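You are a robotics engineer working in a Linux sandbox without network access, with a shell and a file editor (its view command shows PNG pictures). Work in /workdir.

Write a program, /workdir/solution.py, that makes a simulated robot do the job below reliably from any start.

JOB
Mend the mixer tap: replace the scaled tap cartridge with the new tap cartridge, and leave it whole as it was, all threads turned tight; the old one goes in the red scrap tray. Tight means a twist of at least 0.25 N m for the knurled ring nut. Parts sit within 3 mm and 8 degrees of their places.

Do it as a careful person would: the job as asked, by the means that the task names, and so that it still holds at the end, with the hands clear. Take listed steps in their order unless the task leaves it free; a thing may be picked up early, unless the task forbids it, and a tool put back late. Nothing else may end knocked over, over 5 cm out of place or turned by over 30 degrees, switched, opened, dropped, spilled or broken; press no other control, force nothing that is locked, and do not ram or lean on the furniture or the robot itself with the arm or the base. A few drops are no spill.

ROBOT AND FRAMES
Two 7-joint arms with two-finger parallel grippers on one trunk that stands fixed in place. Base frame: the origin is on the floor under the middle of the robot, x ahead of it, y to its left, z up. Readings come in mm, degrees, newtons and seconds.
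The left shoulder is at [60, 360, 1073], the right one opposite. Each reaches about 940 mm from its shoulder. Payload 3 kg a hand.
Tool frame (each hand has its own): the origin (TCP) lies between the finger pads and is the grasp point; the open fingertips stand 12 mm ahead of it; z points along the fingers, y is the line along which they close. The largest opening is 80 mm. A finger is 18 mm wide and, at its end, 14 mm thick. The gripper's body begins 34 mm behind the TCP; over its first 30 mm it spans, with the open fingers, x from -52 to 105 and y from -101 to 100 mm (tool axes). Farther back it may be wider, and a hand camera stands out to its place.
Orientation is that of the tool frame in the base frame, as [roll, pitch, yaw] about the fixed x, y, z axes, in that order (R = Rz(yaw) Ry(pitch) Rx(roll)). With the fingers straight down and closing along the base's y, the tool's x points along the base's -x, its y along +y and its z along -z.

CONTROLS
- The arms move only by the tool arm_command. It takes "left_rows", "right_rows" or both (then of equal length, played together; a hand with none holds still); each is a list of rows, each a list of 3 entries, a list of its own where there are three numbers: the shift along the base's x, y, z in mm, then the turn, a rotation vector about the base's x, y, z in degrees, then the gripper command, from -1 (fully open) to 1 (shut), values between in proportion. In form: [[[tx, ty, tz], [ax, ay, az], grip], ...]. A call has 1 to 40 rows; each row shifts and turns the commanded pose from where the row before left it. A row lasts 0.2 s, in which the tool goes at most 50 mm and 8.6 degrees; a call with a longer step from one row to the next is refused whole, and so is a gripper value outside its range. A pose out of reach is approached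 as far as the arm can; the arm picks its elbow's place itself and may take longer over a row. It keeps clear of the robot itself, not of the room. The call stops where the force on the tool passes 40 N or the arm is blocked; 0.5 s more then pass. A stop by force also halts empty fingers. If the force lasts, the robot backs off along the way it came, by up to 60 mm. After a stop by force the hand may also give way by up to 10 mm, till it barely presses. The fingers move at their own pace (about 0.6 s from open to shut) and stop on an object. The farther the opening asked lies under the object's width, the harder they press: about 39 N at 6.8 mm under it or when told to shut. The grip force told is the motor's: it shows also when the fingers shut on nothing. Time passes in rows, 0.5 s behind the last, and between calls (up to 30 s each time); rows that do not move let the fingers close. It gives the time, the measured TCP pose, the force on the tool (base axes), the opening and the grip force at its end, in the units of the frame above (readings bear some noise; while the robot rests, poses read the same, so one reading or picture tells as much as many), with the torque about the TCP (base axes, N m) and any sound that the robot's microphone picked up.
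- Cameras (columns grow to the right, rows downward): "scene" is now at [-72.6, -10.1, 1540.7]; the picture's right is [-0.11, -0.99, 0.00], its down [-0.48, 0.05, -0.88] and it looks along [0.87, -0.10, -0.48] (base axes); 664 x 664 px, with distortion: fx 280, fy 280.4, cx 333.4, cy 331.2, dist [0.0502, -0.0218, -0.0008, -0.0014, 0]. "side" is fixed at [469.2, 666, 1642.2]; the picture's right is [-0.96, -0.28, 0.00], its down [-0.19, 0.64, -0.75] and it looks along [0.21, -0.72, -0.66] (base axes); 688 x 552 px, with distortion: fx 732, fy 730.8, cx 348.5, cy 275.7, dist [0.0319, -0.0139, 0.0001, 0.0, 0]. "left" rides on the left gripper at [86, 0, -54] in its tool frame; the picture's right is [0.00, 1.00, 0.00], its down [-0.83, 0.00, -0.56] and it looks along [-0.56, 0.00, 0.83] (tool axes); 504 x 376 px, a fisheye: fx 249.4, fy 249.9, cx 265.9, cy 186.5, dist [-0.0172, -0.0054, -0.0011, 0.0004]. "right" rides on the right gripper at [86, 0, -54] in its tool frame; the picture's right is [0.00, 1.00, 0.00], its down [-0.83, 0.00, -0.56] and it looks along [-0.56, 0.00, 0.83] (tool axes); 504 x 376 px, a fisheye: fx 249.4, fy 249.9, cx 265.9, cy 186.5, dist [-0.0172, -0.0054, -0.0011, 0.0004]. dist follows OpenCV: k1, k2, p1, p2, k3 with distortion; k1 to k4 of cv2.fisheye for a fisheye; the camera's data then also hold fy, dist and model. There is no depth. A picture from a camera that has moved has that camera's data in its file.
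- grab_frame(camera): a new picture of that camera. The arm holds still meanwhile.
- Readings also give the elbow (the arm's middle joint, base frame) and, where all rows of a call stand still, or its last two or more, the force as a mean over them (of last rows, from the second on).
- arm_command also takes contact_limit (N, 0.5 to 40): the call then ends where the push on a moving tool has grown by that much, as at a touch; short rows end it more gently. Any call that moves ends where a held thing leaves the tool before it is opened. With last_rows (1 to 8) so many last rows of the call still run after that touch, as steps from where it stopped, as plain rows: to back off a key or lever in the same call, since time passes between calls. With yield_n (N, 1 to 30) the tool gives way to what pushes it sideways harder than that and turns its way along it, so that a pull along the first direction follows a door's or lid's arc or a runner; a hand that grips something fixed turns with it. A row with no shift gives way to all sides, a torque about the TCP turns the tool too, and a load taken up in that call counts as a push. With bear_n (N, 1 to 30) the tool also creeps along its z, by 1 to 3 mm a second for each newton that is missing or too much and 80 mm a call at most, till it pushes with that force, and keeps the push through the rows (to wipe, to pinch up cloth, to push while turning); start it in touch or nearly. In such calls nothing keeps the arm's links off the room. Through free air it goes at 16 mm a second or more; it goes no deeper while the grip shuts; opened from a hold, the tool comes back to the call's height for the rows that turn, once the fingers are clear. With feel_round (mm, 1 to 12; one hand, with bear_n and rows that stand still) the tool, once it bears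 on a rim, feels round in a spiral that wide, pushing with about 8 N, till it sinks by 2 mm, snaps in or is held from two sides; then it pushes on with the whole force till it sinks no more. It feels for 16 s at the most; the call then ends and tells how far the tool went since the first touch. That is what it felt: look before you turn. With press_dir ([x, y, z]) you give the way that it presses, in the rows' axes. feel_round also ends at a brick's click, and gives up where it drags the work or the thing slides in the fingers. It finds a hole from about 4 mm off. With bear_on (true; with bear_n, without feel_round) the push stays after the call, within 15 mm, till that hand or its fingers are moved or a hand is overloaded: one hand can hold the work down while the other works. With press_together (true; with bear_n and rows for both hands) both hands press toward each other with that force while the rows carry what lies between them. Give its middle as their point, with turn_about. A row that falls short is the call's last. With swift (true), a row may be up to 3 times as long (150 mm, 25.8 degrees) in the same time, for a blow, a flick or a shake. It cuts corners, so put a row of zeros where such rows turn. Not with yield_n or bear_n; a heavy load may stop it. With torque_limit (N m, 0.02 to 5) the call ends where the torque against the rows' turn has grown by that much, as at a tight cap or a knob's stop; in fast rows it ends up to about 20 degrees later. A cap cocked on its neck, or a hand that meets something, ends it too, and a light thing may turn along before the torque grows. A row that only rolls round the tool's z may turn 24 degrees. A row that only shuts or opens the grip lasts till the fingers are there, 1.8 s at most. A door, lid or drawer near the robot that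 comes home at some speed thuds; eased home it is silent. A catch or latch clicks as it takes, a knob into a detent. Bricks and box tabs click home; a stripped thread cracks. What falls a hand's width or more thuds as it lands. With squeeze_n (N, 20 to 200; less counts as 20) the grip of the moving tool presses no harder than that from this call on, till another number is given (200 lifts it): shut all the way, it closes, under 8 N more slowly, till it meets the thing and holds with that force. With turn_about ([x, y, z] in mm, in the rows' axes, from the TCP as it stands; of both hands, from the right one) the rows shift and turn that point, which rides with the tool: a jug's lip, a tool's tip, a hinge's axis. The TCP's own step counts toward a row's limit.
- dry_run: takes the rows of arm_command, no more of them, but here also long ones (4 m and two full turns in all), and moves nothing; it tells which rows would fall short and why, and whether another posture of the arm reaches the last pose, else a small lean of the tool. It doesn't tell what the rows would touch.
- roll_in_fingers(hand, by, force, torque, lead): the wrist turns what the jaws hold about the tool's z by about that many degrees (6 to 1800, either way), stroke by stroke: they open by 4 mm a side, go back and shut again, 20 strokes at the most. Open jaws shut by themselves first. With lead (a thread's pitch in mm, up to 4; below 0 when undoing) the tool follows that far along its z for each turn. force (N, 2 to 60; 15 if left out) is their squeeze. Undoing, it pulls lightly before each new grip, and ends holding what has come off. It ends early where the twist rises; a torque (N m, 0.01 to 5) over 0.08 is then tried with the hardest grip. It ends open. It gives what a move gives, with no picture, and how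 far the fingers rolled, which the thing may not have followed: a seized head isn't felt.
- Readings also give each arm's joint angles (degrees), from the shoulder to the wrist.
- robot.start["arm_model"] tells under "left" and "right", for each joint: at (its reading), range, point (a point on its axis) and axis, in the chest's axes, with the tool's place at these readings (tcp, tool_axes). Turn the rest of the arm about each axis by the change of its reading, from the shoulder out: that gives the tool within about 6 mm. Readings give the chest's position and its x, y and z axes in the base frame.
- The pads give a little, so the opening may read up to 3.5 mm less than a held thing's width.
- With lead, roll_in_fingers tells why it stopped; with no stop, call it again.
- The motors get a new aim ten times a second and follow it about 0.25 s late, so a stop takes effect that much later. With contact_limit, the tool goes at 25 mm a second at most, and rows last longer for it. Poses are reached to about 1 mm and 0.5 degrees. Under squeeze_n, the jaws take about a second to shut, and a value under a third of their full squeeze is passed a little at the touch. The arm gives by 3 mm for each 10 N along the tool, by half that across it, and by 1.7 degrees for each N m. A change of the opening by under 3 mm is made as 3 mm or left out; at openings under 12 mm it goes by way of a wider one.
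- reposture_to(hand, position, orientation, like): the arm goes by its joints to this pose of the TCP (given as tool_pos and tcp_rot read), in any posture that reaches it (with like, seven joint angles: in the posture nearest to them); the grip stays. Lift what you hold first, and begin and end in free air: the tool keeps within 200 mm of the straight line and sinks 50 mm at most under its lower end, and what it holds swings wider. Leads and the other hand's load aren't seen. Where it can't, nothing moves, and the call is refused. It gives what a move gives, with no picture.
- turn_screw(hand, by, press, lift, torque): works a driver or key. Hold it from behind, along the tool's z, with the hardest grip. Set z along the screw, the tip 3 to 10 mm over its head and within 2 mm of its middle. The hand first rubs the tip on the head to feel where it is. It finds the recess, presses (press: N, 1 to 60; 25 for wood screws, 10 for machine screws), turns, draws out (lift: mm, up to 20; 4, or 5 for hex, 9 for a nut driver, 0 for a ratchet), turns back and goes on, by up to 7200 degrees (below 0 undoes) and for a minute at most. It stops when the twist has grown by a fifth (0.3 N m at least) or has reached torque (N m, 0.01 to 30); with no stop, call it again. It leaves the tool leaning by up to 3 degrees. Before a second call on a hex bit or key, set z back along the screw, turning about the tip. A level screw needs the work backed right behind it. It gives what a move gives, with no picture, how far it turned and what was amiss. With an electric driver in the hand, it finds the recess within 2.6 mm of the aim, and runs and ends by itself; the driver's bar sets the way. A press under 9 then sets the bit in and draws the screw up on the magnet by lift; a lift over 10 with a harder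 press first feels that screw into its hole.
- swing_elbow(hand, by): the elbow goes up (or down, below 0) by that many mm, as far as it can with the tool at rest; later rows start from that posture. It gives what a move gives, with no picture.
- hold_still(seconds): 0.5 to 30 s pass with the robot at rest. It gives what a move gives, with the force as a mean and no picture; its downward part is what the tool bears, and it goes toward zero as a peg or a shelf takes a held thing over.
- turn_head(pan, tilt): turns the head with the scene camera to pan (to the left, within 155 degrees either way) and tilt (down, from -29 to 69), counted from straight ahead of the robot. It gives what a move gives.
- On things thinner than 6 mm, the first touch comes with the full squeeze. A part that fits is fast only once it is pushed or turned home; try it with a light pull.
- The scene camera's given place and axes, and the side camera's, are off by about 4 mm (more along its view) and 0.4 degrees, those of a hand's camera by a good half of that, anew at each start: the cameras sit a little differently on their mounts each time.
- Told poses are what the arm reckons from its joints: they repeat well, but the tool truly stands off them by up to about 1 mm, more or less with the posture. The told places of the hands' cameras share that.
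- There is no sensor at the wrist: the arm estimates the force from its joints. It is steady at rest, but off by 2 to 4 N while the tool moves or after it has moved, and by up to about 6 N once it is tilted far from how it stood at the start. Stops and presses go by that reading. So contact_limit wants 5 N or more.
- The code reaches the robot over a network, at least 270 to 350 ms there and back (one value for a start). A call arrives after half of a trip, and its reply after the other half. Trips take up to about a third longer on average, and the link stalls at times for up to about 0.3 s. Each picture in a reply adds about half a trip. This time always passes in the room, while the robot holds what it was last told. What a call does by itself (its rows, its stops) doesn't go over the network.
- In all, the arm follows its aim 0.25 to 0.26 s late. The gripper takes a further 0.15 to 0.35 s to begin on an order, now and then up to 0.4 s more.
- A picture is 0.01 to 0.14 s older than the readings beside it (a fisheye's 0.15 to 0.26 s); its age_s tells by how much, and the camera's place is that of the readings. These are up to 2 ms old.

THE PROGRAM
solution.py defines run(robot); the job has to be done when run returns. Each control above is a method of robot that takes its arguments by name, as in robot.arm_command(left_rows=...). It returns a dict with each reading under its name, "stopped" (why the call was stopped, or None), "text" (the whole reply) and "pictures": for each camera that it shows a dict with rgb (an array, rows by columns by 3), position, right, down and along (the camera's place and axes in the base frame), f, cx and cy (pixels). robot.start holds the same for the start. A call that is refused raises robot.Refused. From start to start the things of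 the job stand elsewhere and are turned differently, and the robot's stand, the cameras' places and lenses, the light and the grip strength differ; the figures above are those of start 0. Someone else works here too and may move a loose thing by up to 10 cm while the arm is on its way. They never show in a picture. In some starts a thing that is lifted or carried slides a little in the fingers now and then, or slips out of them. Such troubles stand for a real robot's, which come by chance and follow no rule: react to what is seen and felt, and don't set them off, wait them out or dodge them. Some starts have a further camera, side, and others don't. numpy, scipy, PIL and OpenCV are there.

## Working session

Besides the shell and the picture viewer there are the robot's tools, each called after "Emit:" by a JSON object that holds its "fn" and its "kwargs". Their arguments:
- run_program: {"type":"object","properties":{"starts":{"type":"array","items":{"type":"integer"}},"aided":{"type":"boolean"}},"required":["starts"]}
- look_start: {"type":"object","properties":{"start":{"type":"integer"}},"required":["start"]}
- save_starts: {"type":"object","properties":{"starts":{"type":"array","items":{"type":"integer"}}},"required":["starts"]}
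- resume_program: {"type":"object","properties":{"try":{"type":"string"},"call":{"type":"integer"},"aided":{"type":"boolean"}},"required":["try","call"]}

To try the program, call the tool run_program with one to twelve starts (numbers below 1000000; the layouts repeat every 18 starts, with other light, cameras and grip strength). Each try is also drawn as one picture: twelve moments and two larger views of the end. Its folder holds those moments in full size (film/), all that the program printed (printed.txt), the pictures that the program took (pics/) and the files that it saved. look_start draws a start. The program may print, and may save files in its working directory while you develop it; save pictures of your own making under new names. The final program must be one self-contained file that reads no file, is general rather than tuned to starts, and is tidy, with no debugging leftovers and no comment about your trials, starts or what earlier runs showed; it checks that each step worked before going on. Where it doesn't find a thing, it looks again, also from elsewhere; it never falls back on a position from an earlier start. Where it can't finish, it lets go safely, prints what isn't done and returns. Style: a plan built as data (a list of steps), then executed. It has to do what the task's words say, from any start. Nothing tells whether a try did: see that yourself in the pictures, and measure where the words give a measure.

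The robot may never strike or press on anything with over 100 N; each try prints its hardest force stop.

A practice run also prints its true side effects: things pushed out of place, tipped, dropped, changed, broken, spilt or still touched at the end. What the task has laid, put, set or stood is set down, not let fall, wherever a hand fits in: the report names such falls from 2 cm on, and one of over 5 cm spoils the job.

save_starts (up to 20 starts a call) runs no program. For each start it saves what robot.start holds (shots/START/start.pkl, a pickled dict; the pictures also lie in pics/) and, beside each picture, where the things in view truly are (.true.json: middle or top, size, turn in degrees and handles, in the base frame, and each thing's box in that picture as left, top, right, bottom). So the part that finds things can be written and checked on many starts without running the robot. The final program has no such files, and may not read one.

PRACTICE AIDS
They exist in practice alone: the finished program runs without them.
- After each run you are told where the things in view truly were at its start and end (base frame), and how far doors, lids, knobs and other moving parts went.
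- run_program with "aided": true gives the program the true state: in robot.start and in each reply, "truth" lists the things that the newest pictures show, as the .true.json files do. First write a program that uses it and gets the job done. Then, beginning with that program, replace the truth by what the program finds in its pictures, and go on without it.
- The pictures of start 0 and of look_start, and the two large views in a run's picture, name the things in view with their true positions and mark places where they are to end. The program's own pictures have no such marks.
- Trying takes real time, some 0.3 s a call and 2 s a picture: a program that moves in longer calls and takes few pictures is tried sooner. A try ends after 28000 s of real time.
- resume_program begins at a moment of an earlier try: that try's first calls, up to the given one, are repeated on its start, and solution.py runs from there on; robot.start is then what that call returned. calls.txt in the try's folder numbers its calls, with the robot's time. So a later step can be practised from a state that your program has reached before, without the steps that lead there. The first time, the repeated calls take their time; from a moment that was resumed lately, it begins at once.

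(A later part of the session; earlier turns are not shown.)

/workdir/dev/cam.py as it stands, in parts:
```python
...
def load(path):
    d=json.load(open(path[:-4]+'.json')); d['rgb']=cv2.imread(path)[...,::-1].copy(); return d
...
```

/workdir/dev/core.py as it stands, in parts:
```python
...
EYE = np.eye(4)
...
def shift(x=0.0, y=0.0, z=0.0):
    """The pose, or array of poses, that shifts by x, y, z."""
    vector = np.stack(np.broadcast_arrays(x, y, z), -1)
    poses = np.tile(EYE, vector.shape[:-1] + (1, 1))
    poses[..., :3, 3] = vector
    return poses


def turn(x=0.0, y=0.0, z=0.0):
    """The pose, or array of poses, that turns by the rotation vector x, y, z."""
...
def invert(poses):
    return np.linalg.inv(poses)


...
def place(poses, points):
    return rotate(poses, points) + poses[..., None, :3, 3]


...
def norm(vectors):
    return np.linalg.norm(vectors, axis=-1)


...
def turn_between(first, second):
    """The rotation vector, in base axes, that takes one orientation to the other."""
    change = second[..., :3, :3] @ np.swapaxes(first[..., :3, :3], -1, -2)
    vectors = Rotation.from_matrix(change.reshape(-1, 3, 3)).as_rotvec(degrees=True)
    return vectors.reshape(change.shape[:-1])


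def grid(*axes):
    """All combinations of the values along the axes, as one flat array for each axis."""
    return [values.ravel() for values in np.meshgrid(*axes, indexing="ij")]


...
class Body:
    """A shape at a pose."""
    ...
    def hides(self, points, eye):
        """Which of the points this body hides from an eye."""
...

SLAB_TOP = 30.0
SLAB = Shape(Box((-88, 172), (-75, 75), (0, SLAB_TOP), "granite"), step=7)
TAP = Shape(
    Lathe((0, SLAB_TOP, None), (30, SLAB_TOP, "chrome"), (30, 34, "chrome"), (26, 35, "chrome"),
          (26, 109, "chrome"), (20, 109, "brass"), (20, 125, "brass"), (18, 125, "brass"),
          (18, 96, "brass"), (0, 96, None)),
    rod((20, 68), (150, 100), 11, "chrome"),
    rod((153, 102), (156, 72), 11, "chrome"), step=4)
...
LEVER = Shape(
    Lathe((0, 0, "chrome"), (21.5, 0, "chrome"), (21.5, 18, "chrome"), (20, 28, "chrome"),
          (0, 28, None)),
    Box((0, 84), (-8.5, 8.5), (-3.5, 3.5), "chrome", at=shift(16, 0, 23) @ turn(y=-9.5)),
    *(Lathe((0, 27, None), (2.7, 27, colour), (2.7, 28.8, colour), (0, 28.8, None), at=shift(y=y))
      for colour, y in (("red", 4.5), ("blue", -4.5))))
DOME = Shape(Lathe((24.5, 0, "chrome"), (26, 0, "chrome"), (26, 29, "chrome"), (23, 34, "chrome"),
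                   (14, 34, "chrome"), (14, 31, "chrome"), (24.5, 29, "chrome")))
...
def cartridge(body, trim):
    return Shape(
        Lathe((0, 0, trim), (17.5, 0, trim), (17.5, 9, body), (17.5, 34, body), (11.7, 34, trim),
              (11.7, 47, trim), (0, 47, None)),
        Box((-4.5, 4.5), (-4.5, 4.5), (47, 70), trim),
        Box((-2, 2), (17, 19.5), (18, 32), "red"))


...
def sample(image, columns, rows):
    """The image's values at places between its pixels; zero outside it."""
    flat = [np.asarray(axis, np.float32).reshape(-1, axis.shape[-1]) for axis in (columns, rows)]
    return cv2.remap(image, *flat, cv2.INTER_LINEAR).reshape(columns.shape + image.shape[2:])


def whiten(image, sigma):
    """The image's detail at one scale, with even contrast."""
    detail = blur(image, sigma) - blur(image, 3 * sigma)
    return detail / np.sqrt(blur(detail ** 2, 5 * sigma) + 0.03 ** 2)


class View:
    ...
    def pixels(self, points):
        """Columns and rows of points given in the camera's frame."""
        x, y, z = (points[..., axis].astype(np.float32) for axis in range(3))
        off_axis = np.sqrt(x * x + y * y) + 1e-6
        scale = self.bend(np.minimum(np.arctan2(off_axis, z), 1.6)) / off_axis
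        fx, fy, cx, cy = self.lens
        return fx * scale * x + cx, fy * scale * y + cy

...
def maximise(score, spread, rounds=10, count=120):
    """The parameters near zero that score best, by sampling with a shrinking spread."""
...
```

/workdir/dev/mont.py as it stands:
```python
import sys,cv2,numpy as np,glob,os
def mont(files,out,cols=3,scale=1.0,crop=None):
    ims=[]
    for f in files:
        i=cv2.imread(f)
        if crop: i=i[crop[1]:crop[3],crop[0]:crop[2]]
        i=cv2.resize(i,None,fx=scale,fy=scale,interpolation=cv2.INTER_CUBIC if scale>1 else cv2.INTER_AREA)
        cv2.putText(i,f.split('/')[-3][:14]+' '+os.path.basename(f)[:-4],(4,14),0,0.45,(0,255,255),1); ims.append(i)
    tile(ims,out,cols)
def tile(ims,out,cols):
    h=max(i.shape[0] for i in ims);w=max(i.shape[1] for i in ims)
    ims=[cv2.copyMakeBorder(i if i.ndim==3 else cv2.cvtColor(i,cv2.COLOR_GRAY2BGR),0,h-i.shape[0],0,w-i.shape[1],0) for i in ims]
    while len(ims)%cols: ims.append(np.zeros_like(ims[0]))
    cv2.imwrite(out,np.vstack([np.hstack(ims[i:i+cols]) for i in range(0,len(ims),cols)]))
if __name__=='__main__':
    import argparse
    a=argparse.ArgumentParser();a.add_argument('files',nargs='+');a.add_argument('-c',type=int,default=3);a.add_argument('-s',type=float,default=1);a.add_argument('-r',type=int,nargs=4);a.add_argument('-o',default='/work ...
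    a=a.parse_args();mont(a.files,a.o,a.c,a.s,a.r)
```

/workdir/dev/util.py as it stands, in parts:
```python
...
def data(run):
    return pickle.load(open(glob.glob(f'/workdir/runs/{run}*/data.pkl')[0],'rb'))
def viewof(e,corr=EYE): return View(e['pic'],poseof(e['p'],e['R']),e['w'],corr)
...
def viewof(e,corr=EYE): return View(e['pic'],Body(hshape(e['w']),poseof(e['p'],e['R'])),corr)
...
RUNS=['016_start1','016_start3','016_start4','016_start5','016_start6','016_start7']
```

View /workdir/m.png

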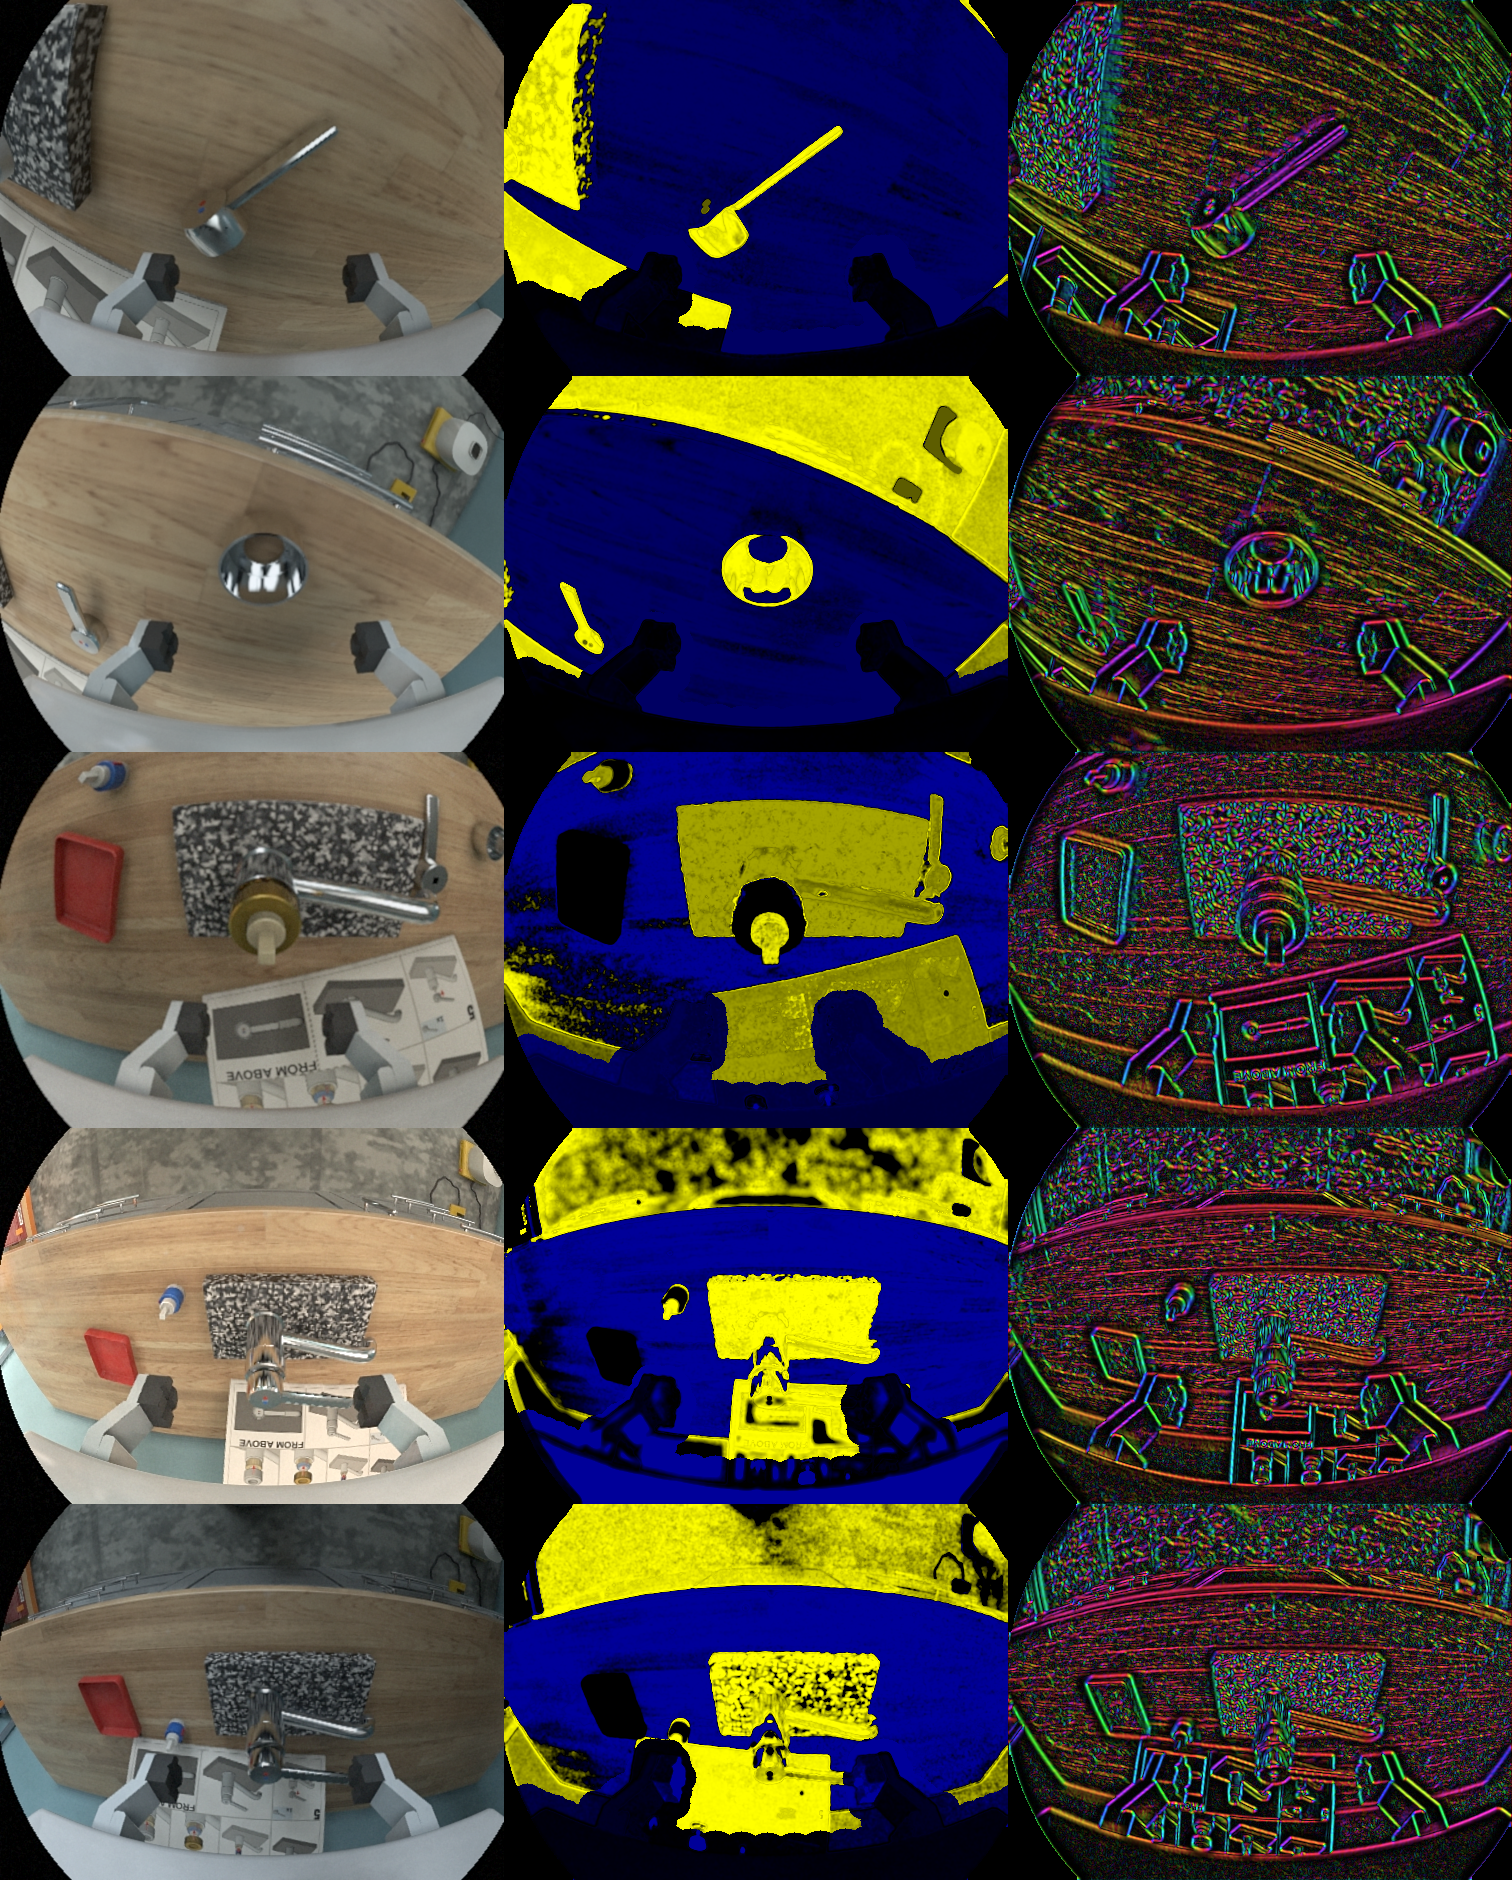

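```bash
cd /workdir/dev; python3 - <<'E'
s=open('src/15_shapes.py').read()
s=s.replace("(0, SLAB_TOP, None)",'(0, SLAB_TOP, "chrome")').replace("(0, 96, None)",'(0, 96, "brass")').replace("(0, 28, None)",'(0, 28, "chrome")').replace("(0, 27, None)","(0, 27, colour)").replace("(0, 28.8, None)","(0, 28.8, colour)").replace("(0, 47, None)","(0, 47, trim)")
open('src/15_shapes.py','w').write(s)
E
cat src/*.py > core.py; rm ../m.png; python3 t5.py
```

```text
016_start1 seated tap lever d [-0.86  0.38  2.06] [-0.13 -1.34 -0.28] q 0.62 s 40 t 0.10 w 42.4
016_start1 held tap lever d [-1.16  0.44  1.42] [-0.25 -0.95 -0.25] q 0.72 s 46 t 0.09 w 42.4
016_start1 seated tap dome d [-0.66  0.1   1.02] [ 3.62 -0.32 -0.  ] q 0.58 s 29 t 0.08 w 51.2
016_start1 held tap dome d [0.24 0.09 2.73] [5.8  0.39 0.  ] q 1.06 s 52 t 0.07 w 51.2
016_start1 seated knurled ring nut d [-1.36  0.6   1.45] [-0.94 -0.18 -0.  ] q 0.28 s 16 t 0.07 w 47.2
016_start1 held new tap cartridge d [-0.65  1.12  2.46] [-0.26  0.72  1.23] q 0.93 s 60 t 0.08 w 22.4
016_start3 seated tap lever d [-2.35 -0.04  3.  ] [-0.13 -1.79 -0.14] q 0.58 s 37 t 0.10 w 42.6
016_start3 held tap lever d [-2.52  0.14  2.59] [-0.14 -1.7  -0.08] q 0.65 s 41 t 0.09 w 42.6
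016_start3 seated tap dome d [-1.44  0.15  1.17] [ 3.39  0.08 -0.  ] q 0.54 s 27 t 0.08 w 51.1
016_start3 held tap dome d [-2.02 -0.15  2.03] [3.08 0.7  0.  ] q 0.99 s 50 t 0.07 w 51.1
016_start3 seated knurled ring nut d [-1.25  0.24  3.23] [-0.68  0.19  0.  ] q 0.24 s 14 t 0.07 w 46.7
016_start3 held new tap cartridge d [-2.29 -0.03  1.63] [ 0.72 -0.26  0.49] q 0.82 s 54 t 0.09 w 22.2
016_start4 seated tap lever d [-2.46 -0.28  1.52] [-0.03 -1.33 -0.01] q 0.65 s 41 t 0.09 w 42.6
016_start4 held tap lever d [-2.49 -0.38  1.66] [ 0.06 -1.15 -0.  ] q 0.74 s 47 t 0.09 w 42.6
016_start4 seated tap dome d [-0.42 -0.01  0.52] [ 3.63 -0.1  -0.  ] q 0.52 s 26 t 0.09 w 51.2
016_start4 held tap dome d [-1.52  0.11  2.24] [ 4.31 -0.17 -0.  ] q 1.03 s 52 t 0.08 w 51.2
016_start4 seated knurled ring nut d [-0.2   0.14  2.02] [-0.45 -0.23 -0.  ] q 0.23 s 13 t 0.06 w 47.1
016_start5 seated tap lever d [-1.92  0.54  3.25] [-0.45 -1.56  0.06] q 0.54 s 35 t 0.09 w 42.5
016_start5 held tap lever d [-1.52  0.58  3.66] [-0.5  -1.49  0.09] q 0.64 s 42 t 0.09 w 42.5
016_start5 seated tap dome d [-1.24 -0.23  2.  ] [4.14 0.26 0.  ] q 0.48 s 24 t 0.08 w 51.2
016_start5 held tap dome d [-0.54  0.23  3.26] [ 5.96 -0.54 -0.  ] q 0.97 s 48 t 0.07 w 51.2
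016_start5 seated knurled ring nut d [-2.42 -0.1   3.32] [-0.5  -0.37 -0.  ] q 0.25 s 14 t 0.07 w 46.9
016_start6 seated tap lever d [-0.74  0.48  2.68] [-0.6  -1.54  0.21] q 0.66 s 43 t 0.09 w 42.5
016_start6 held tap lever d [-0.99  0.02  2.75] [-0.36 -1.43  0.24] q 0.73 s 48 t 0.09 w 42.5
016_start6 seated tap dome d [0.46 0.37 0.97] [3.94 0.09 0.  ] q 0.54 s 27 t 0.08 w 51.1
016_start6 held tap dome d [0.43 0.53 2.17] [ 5.64 -0.02 -0.  ] q 0.97 s 48 t 0.08 w 51.1
016_start6 seated knurled ring nut d [-0.1   0.66  1.28] [-0.51 -0.23 -0.  ] q 0.21 s 12 t 0.07 w 47.0
016_start6 held new tap cartridge d [-1.28  0.76  1.35] [-0.16 -0.54 -0.05] q 0.86 s 56 t 0.08 w 22.3
016_start7 seated tap lever d [-2.35 -0.39  1.94] [ 0.13 -1.33 -0.2 ] q 0.64 s 42 t 0.09 w 42.6
016_start7 held tap lever d [-2.16 -0.46  2.13] [-0.22 -1.2  -0.03] q 0.74 s 48 t 0.09 w 42.6
016_start7 seated tap dome d [-0.01  0.37  0.23] [ 3.98 -0.16 -0.  ] q 0.58 s 29 t 0.08 w 51.3
016_start7 held tap dome d [0.28 0.1  1.85] [5.5  0.01 0.  ] q 1.10 s 54 t 0.08 w 51.3
016_start7 seated knurled ring nut d [ 0.16 -0.1   2.91] [-0.15 -0.01  0.  ] q 0.25 s 14 t 0.07 w 46.9
016_start7 held new tap cartridge d [ 0.89 -0.17  1.08] [-1.77 -0.35  0.24] q 0.94 s 58 t 0.08 w 22.3
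```

View /workdir/m.png

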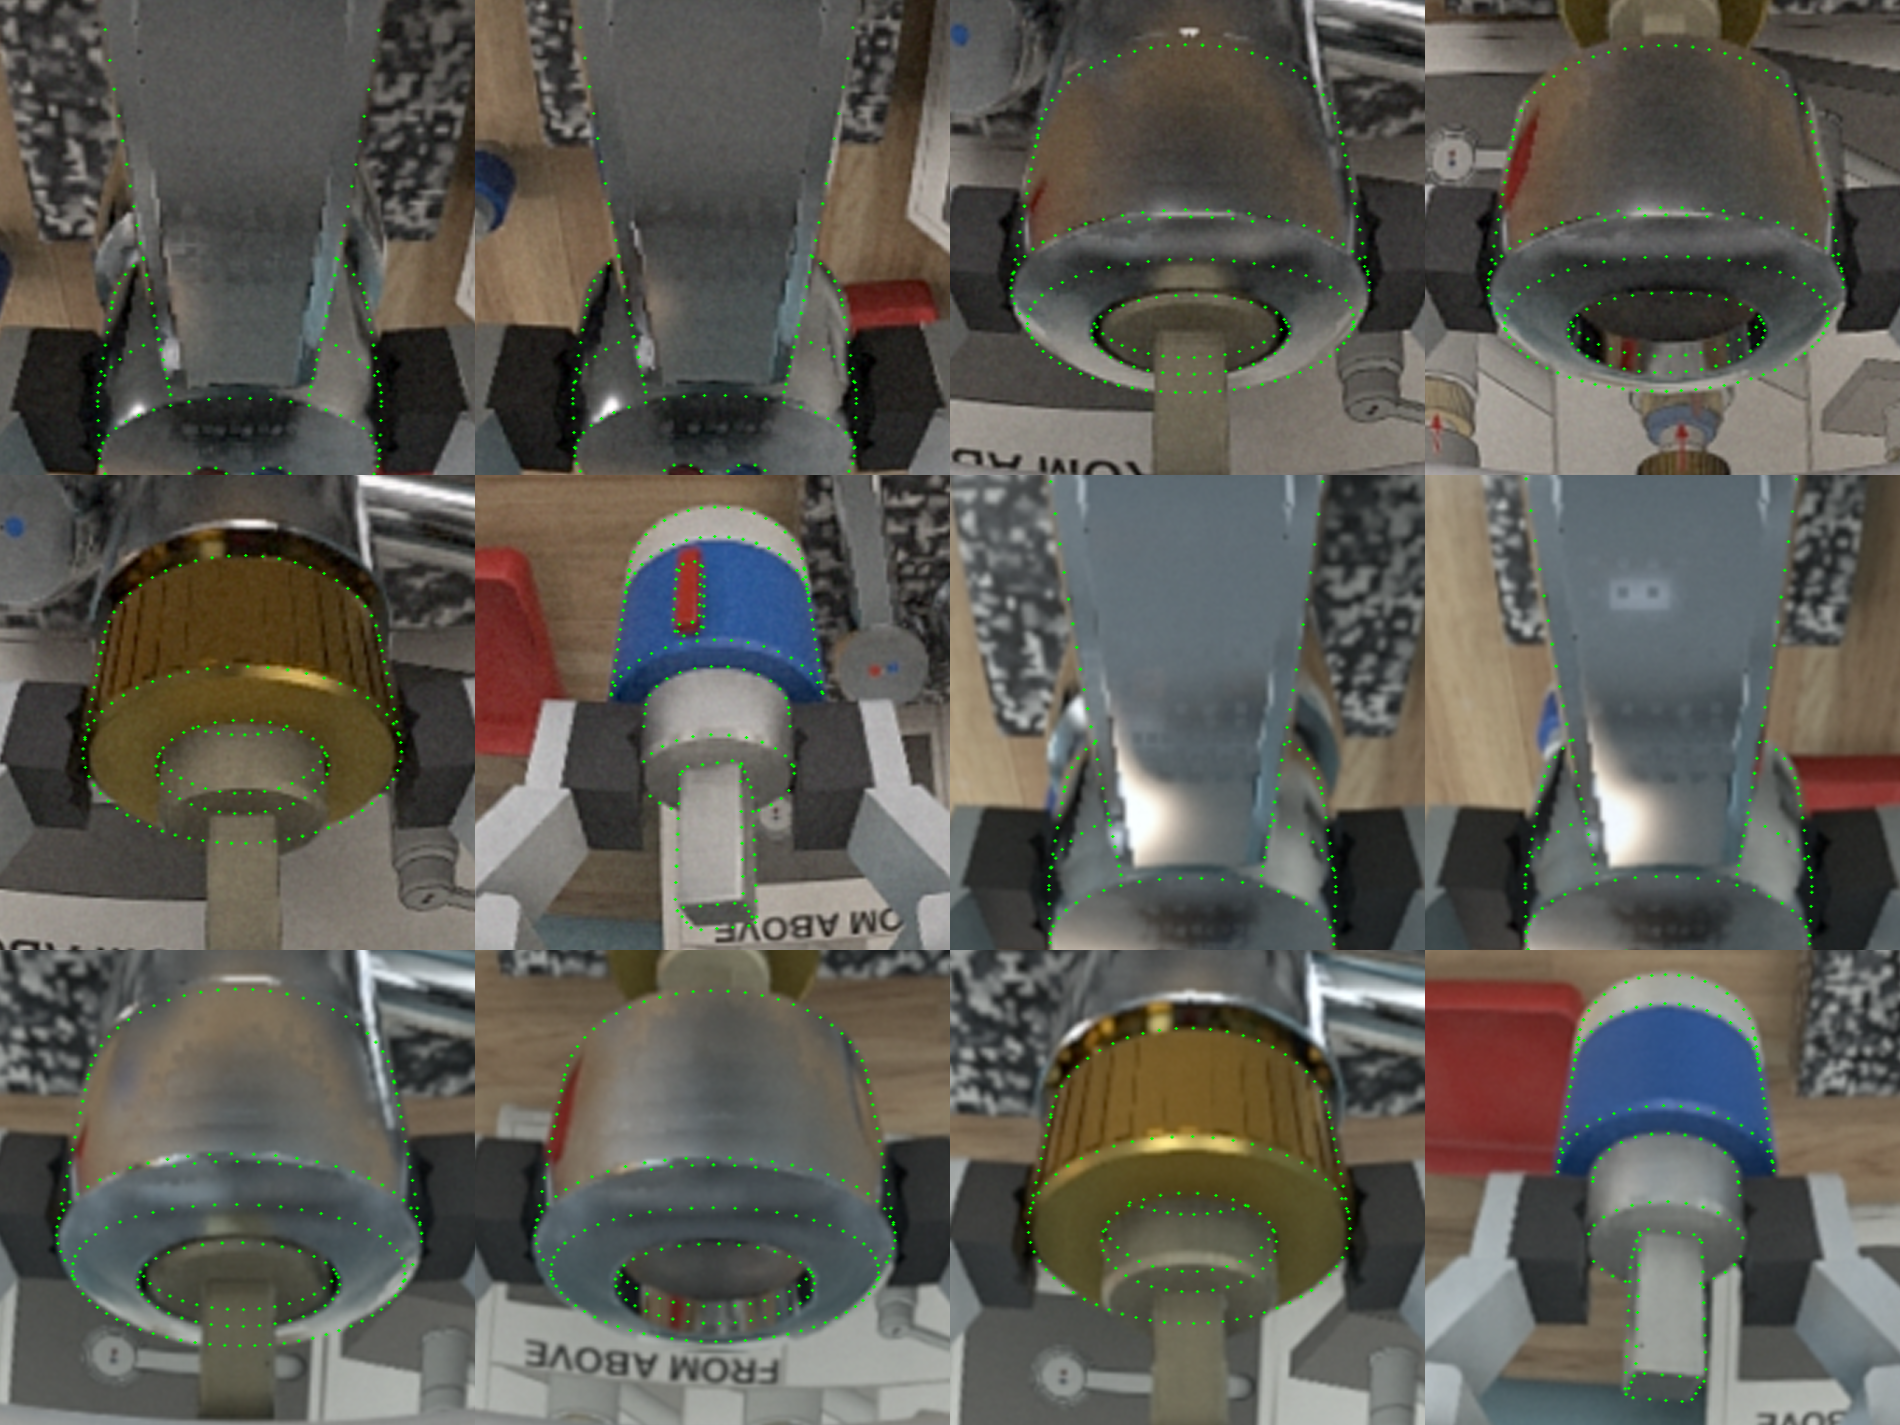

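```bash
cd /workdir/dev; sed -i 's/^SLAB_TOP = 30.0/SLAB_TOP = 34.0/; s/(30, 34, "chrome"), (26, 35, "chrome")/(30, 37, "chrome"), (26, 38, "chrome")/' src/15_shapes.py; cat src/*.py > core.py; cat > t6.py <<'E'
from util import *
np.set_printoptions(precision=2,suppress=True,linewidth=150)
C=pickle.load(open('calib.pkl','rb')); out={}
for run in RUNS:
    d=data(run); c0,_=C[run]; T=shift(*d['T'],910)@turn(z=90+d['base'])
    es=[e for e in d['log'] if e['tag'].split()[0] in('tap','over','seated','stage')]
    vs=[viewof(e,c0) for e in es]
    x,y=grid(np.arange(-80,165,2.5),np.arange(-68,70,2.5)); S=place(T,np.stack([x,y,0*x+SLAB_TOP],-1))
    occ=[Body(TAP,T),Body(DOME,T@shift(z=109)),Body(LEVER,T@shift(z=147))]
    seen=[~np.any([b.hides(S,v.eye) for b in occ+[v.hand]],0) for v in vs]
    found=np.zeros(7)
    for sg,sp in ((2,1.),(1,.4),(.7,.15)):
        W=[whiten(v.light,sg*250/norm(v.eye-T[:3,3])) for v in vs]
        def score(tr_):
            s=found+tr_; c=c0@shift(*s.T[:3])@turn(*s.T[3:6]); H=shift(z=s.T[6])
            L=np.array([sample(w,*v.pixels(place(invert(v.told@c)@H,S)))*m for v,w,m in zip(vs,W,seen)])
            return ((L.sum(0)**2).sum(-1)-(L**2).sum((0,2)))/len(S)
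        found=found+maximise(score,np.array([2,2,2,.25,.25,.25,0])*sp,rounds=14,count=60)
    c=c0@shift(*found[:3])@turn(*found[3:6]); out[run]=(c,T)
    mount=invert(vs[0].hand.pose)@vs[0].told
    print(run,len(vs),'cam',c[:3,3],turn_between(EYE,c),'in tool',(mount@c)[:3,3],'score',score(np.zeros((1,7))))
pickle.dump(out,open('calib2.pkl','wb'))
E
python3 t6.py
```

```text
016_start1 13 cam [ 2.63 -2.72 -5.42] [0.03 0.21 0.  ] in tool [ 90.8    2.98 -57.74] score [56.08]
016_start3 13 cam [ 0.03 -0.76 -0.61] [-0.04  0.09  0.09] in tool [ 86.47   0.82 -54.48] score [48.29]
016_start4 12 cam [-0.16  1.54  0.72] [-0.15  0.06  0.03] in tool [ 84.23   0.13 -54.57] score [45.68]
016_start5 13 cam [ 1.   -1.53 -3.97] [-0.25 -0.04  0.03] in tool [ 88.4    1.91 -57.42] score [56.]
016_start6 13 cam [0.34 2.12 2.22] [-0.17  0.07  0.28] in tool [ 83.09   1.23 -53.9 ] score [55.61]
016_start7 13 cam [1.19 1.94 0.01] [-0.17 -0.1   0.16] in tool [ 83.79   2.49 -55.72] score [56.1]
```

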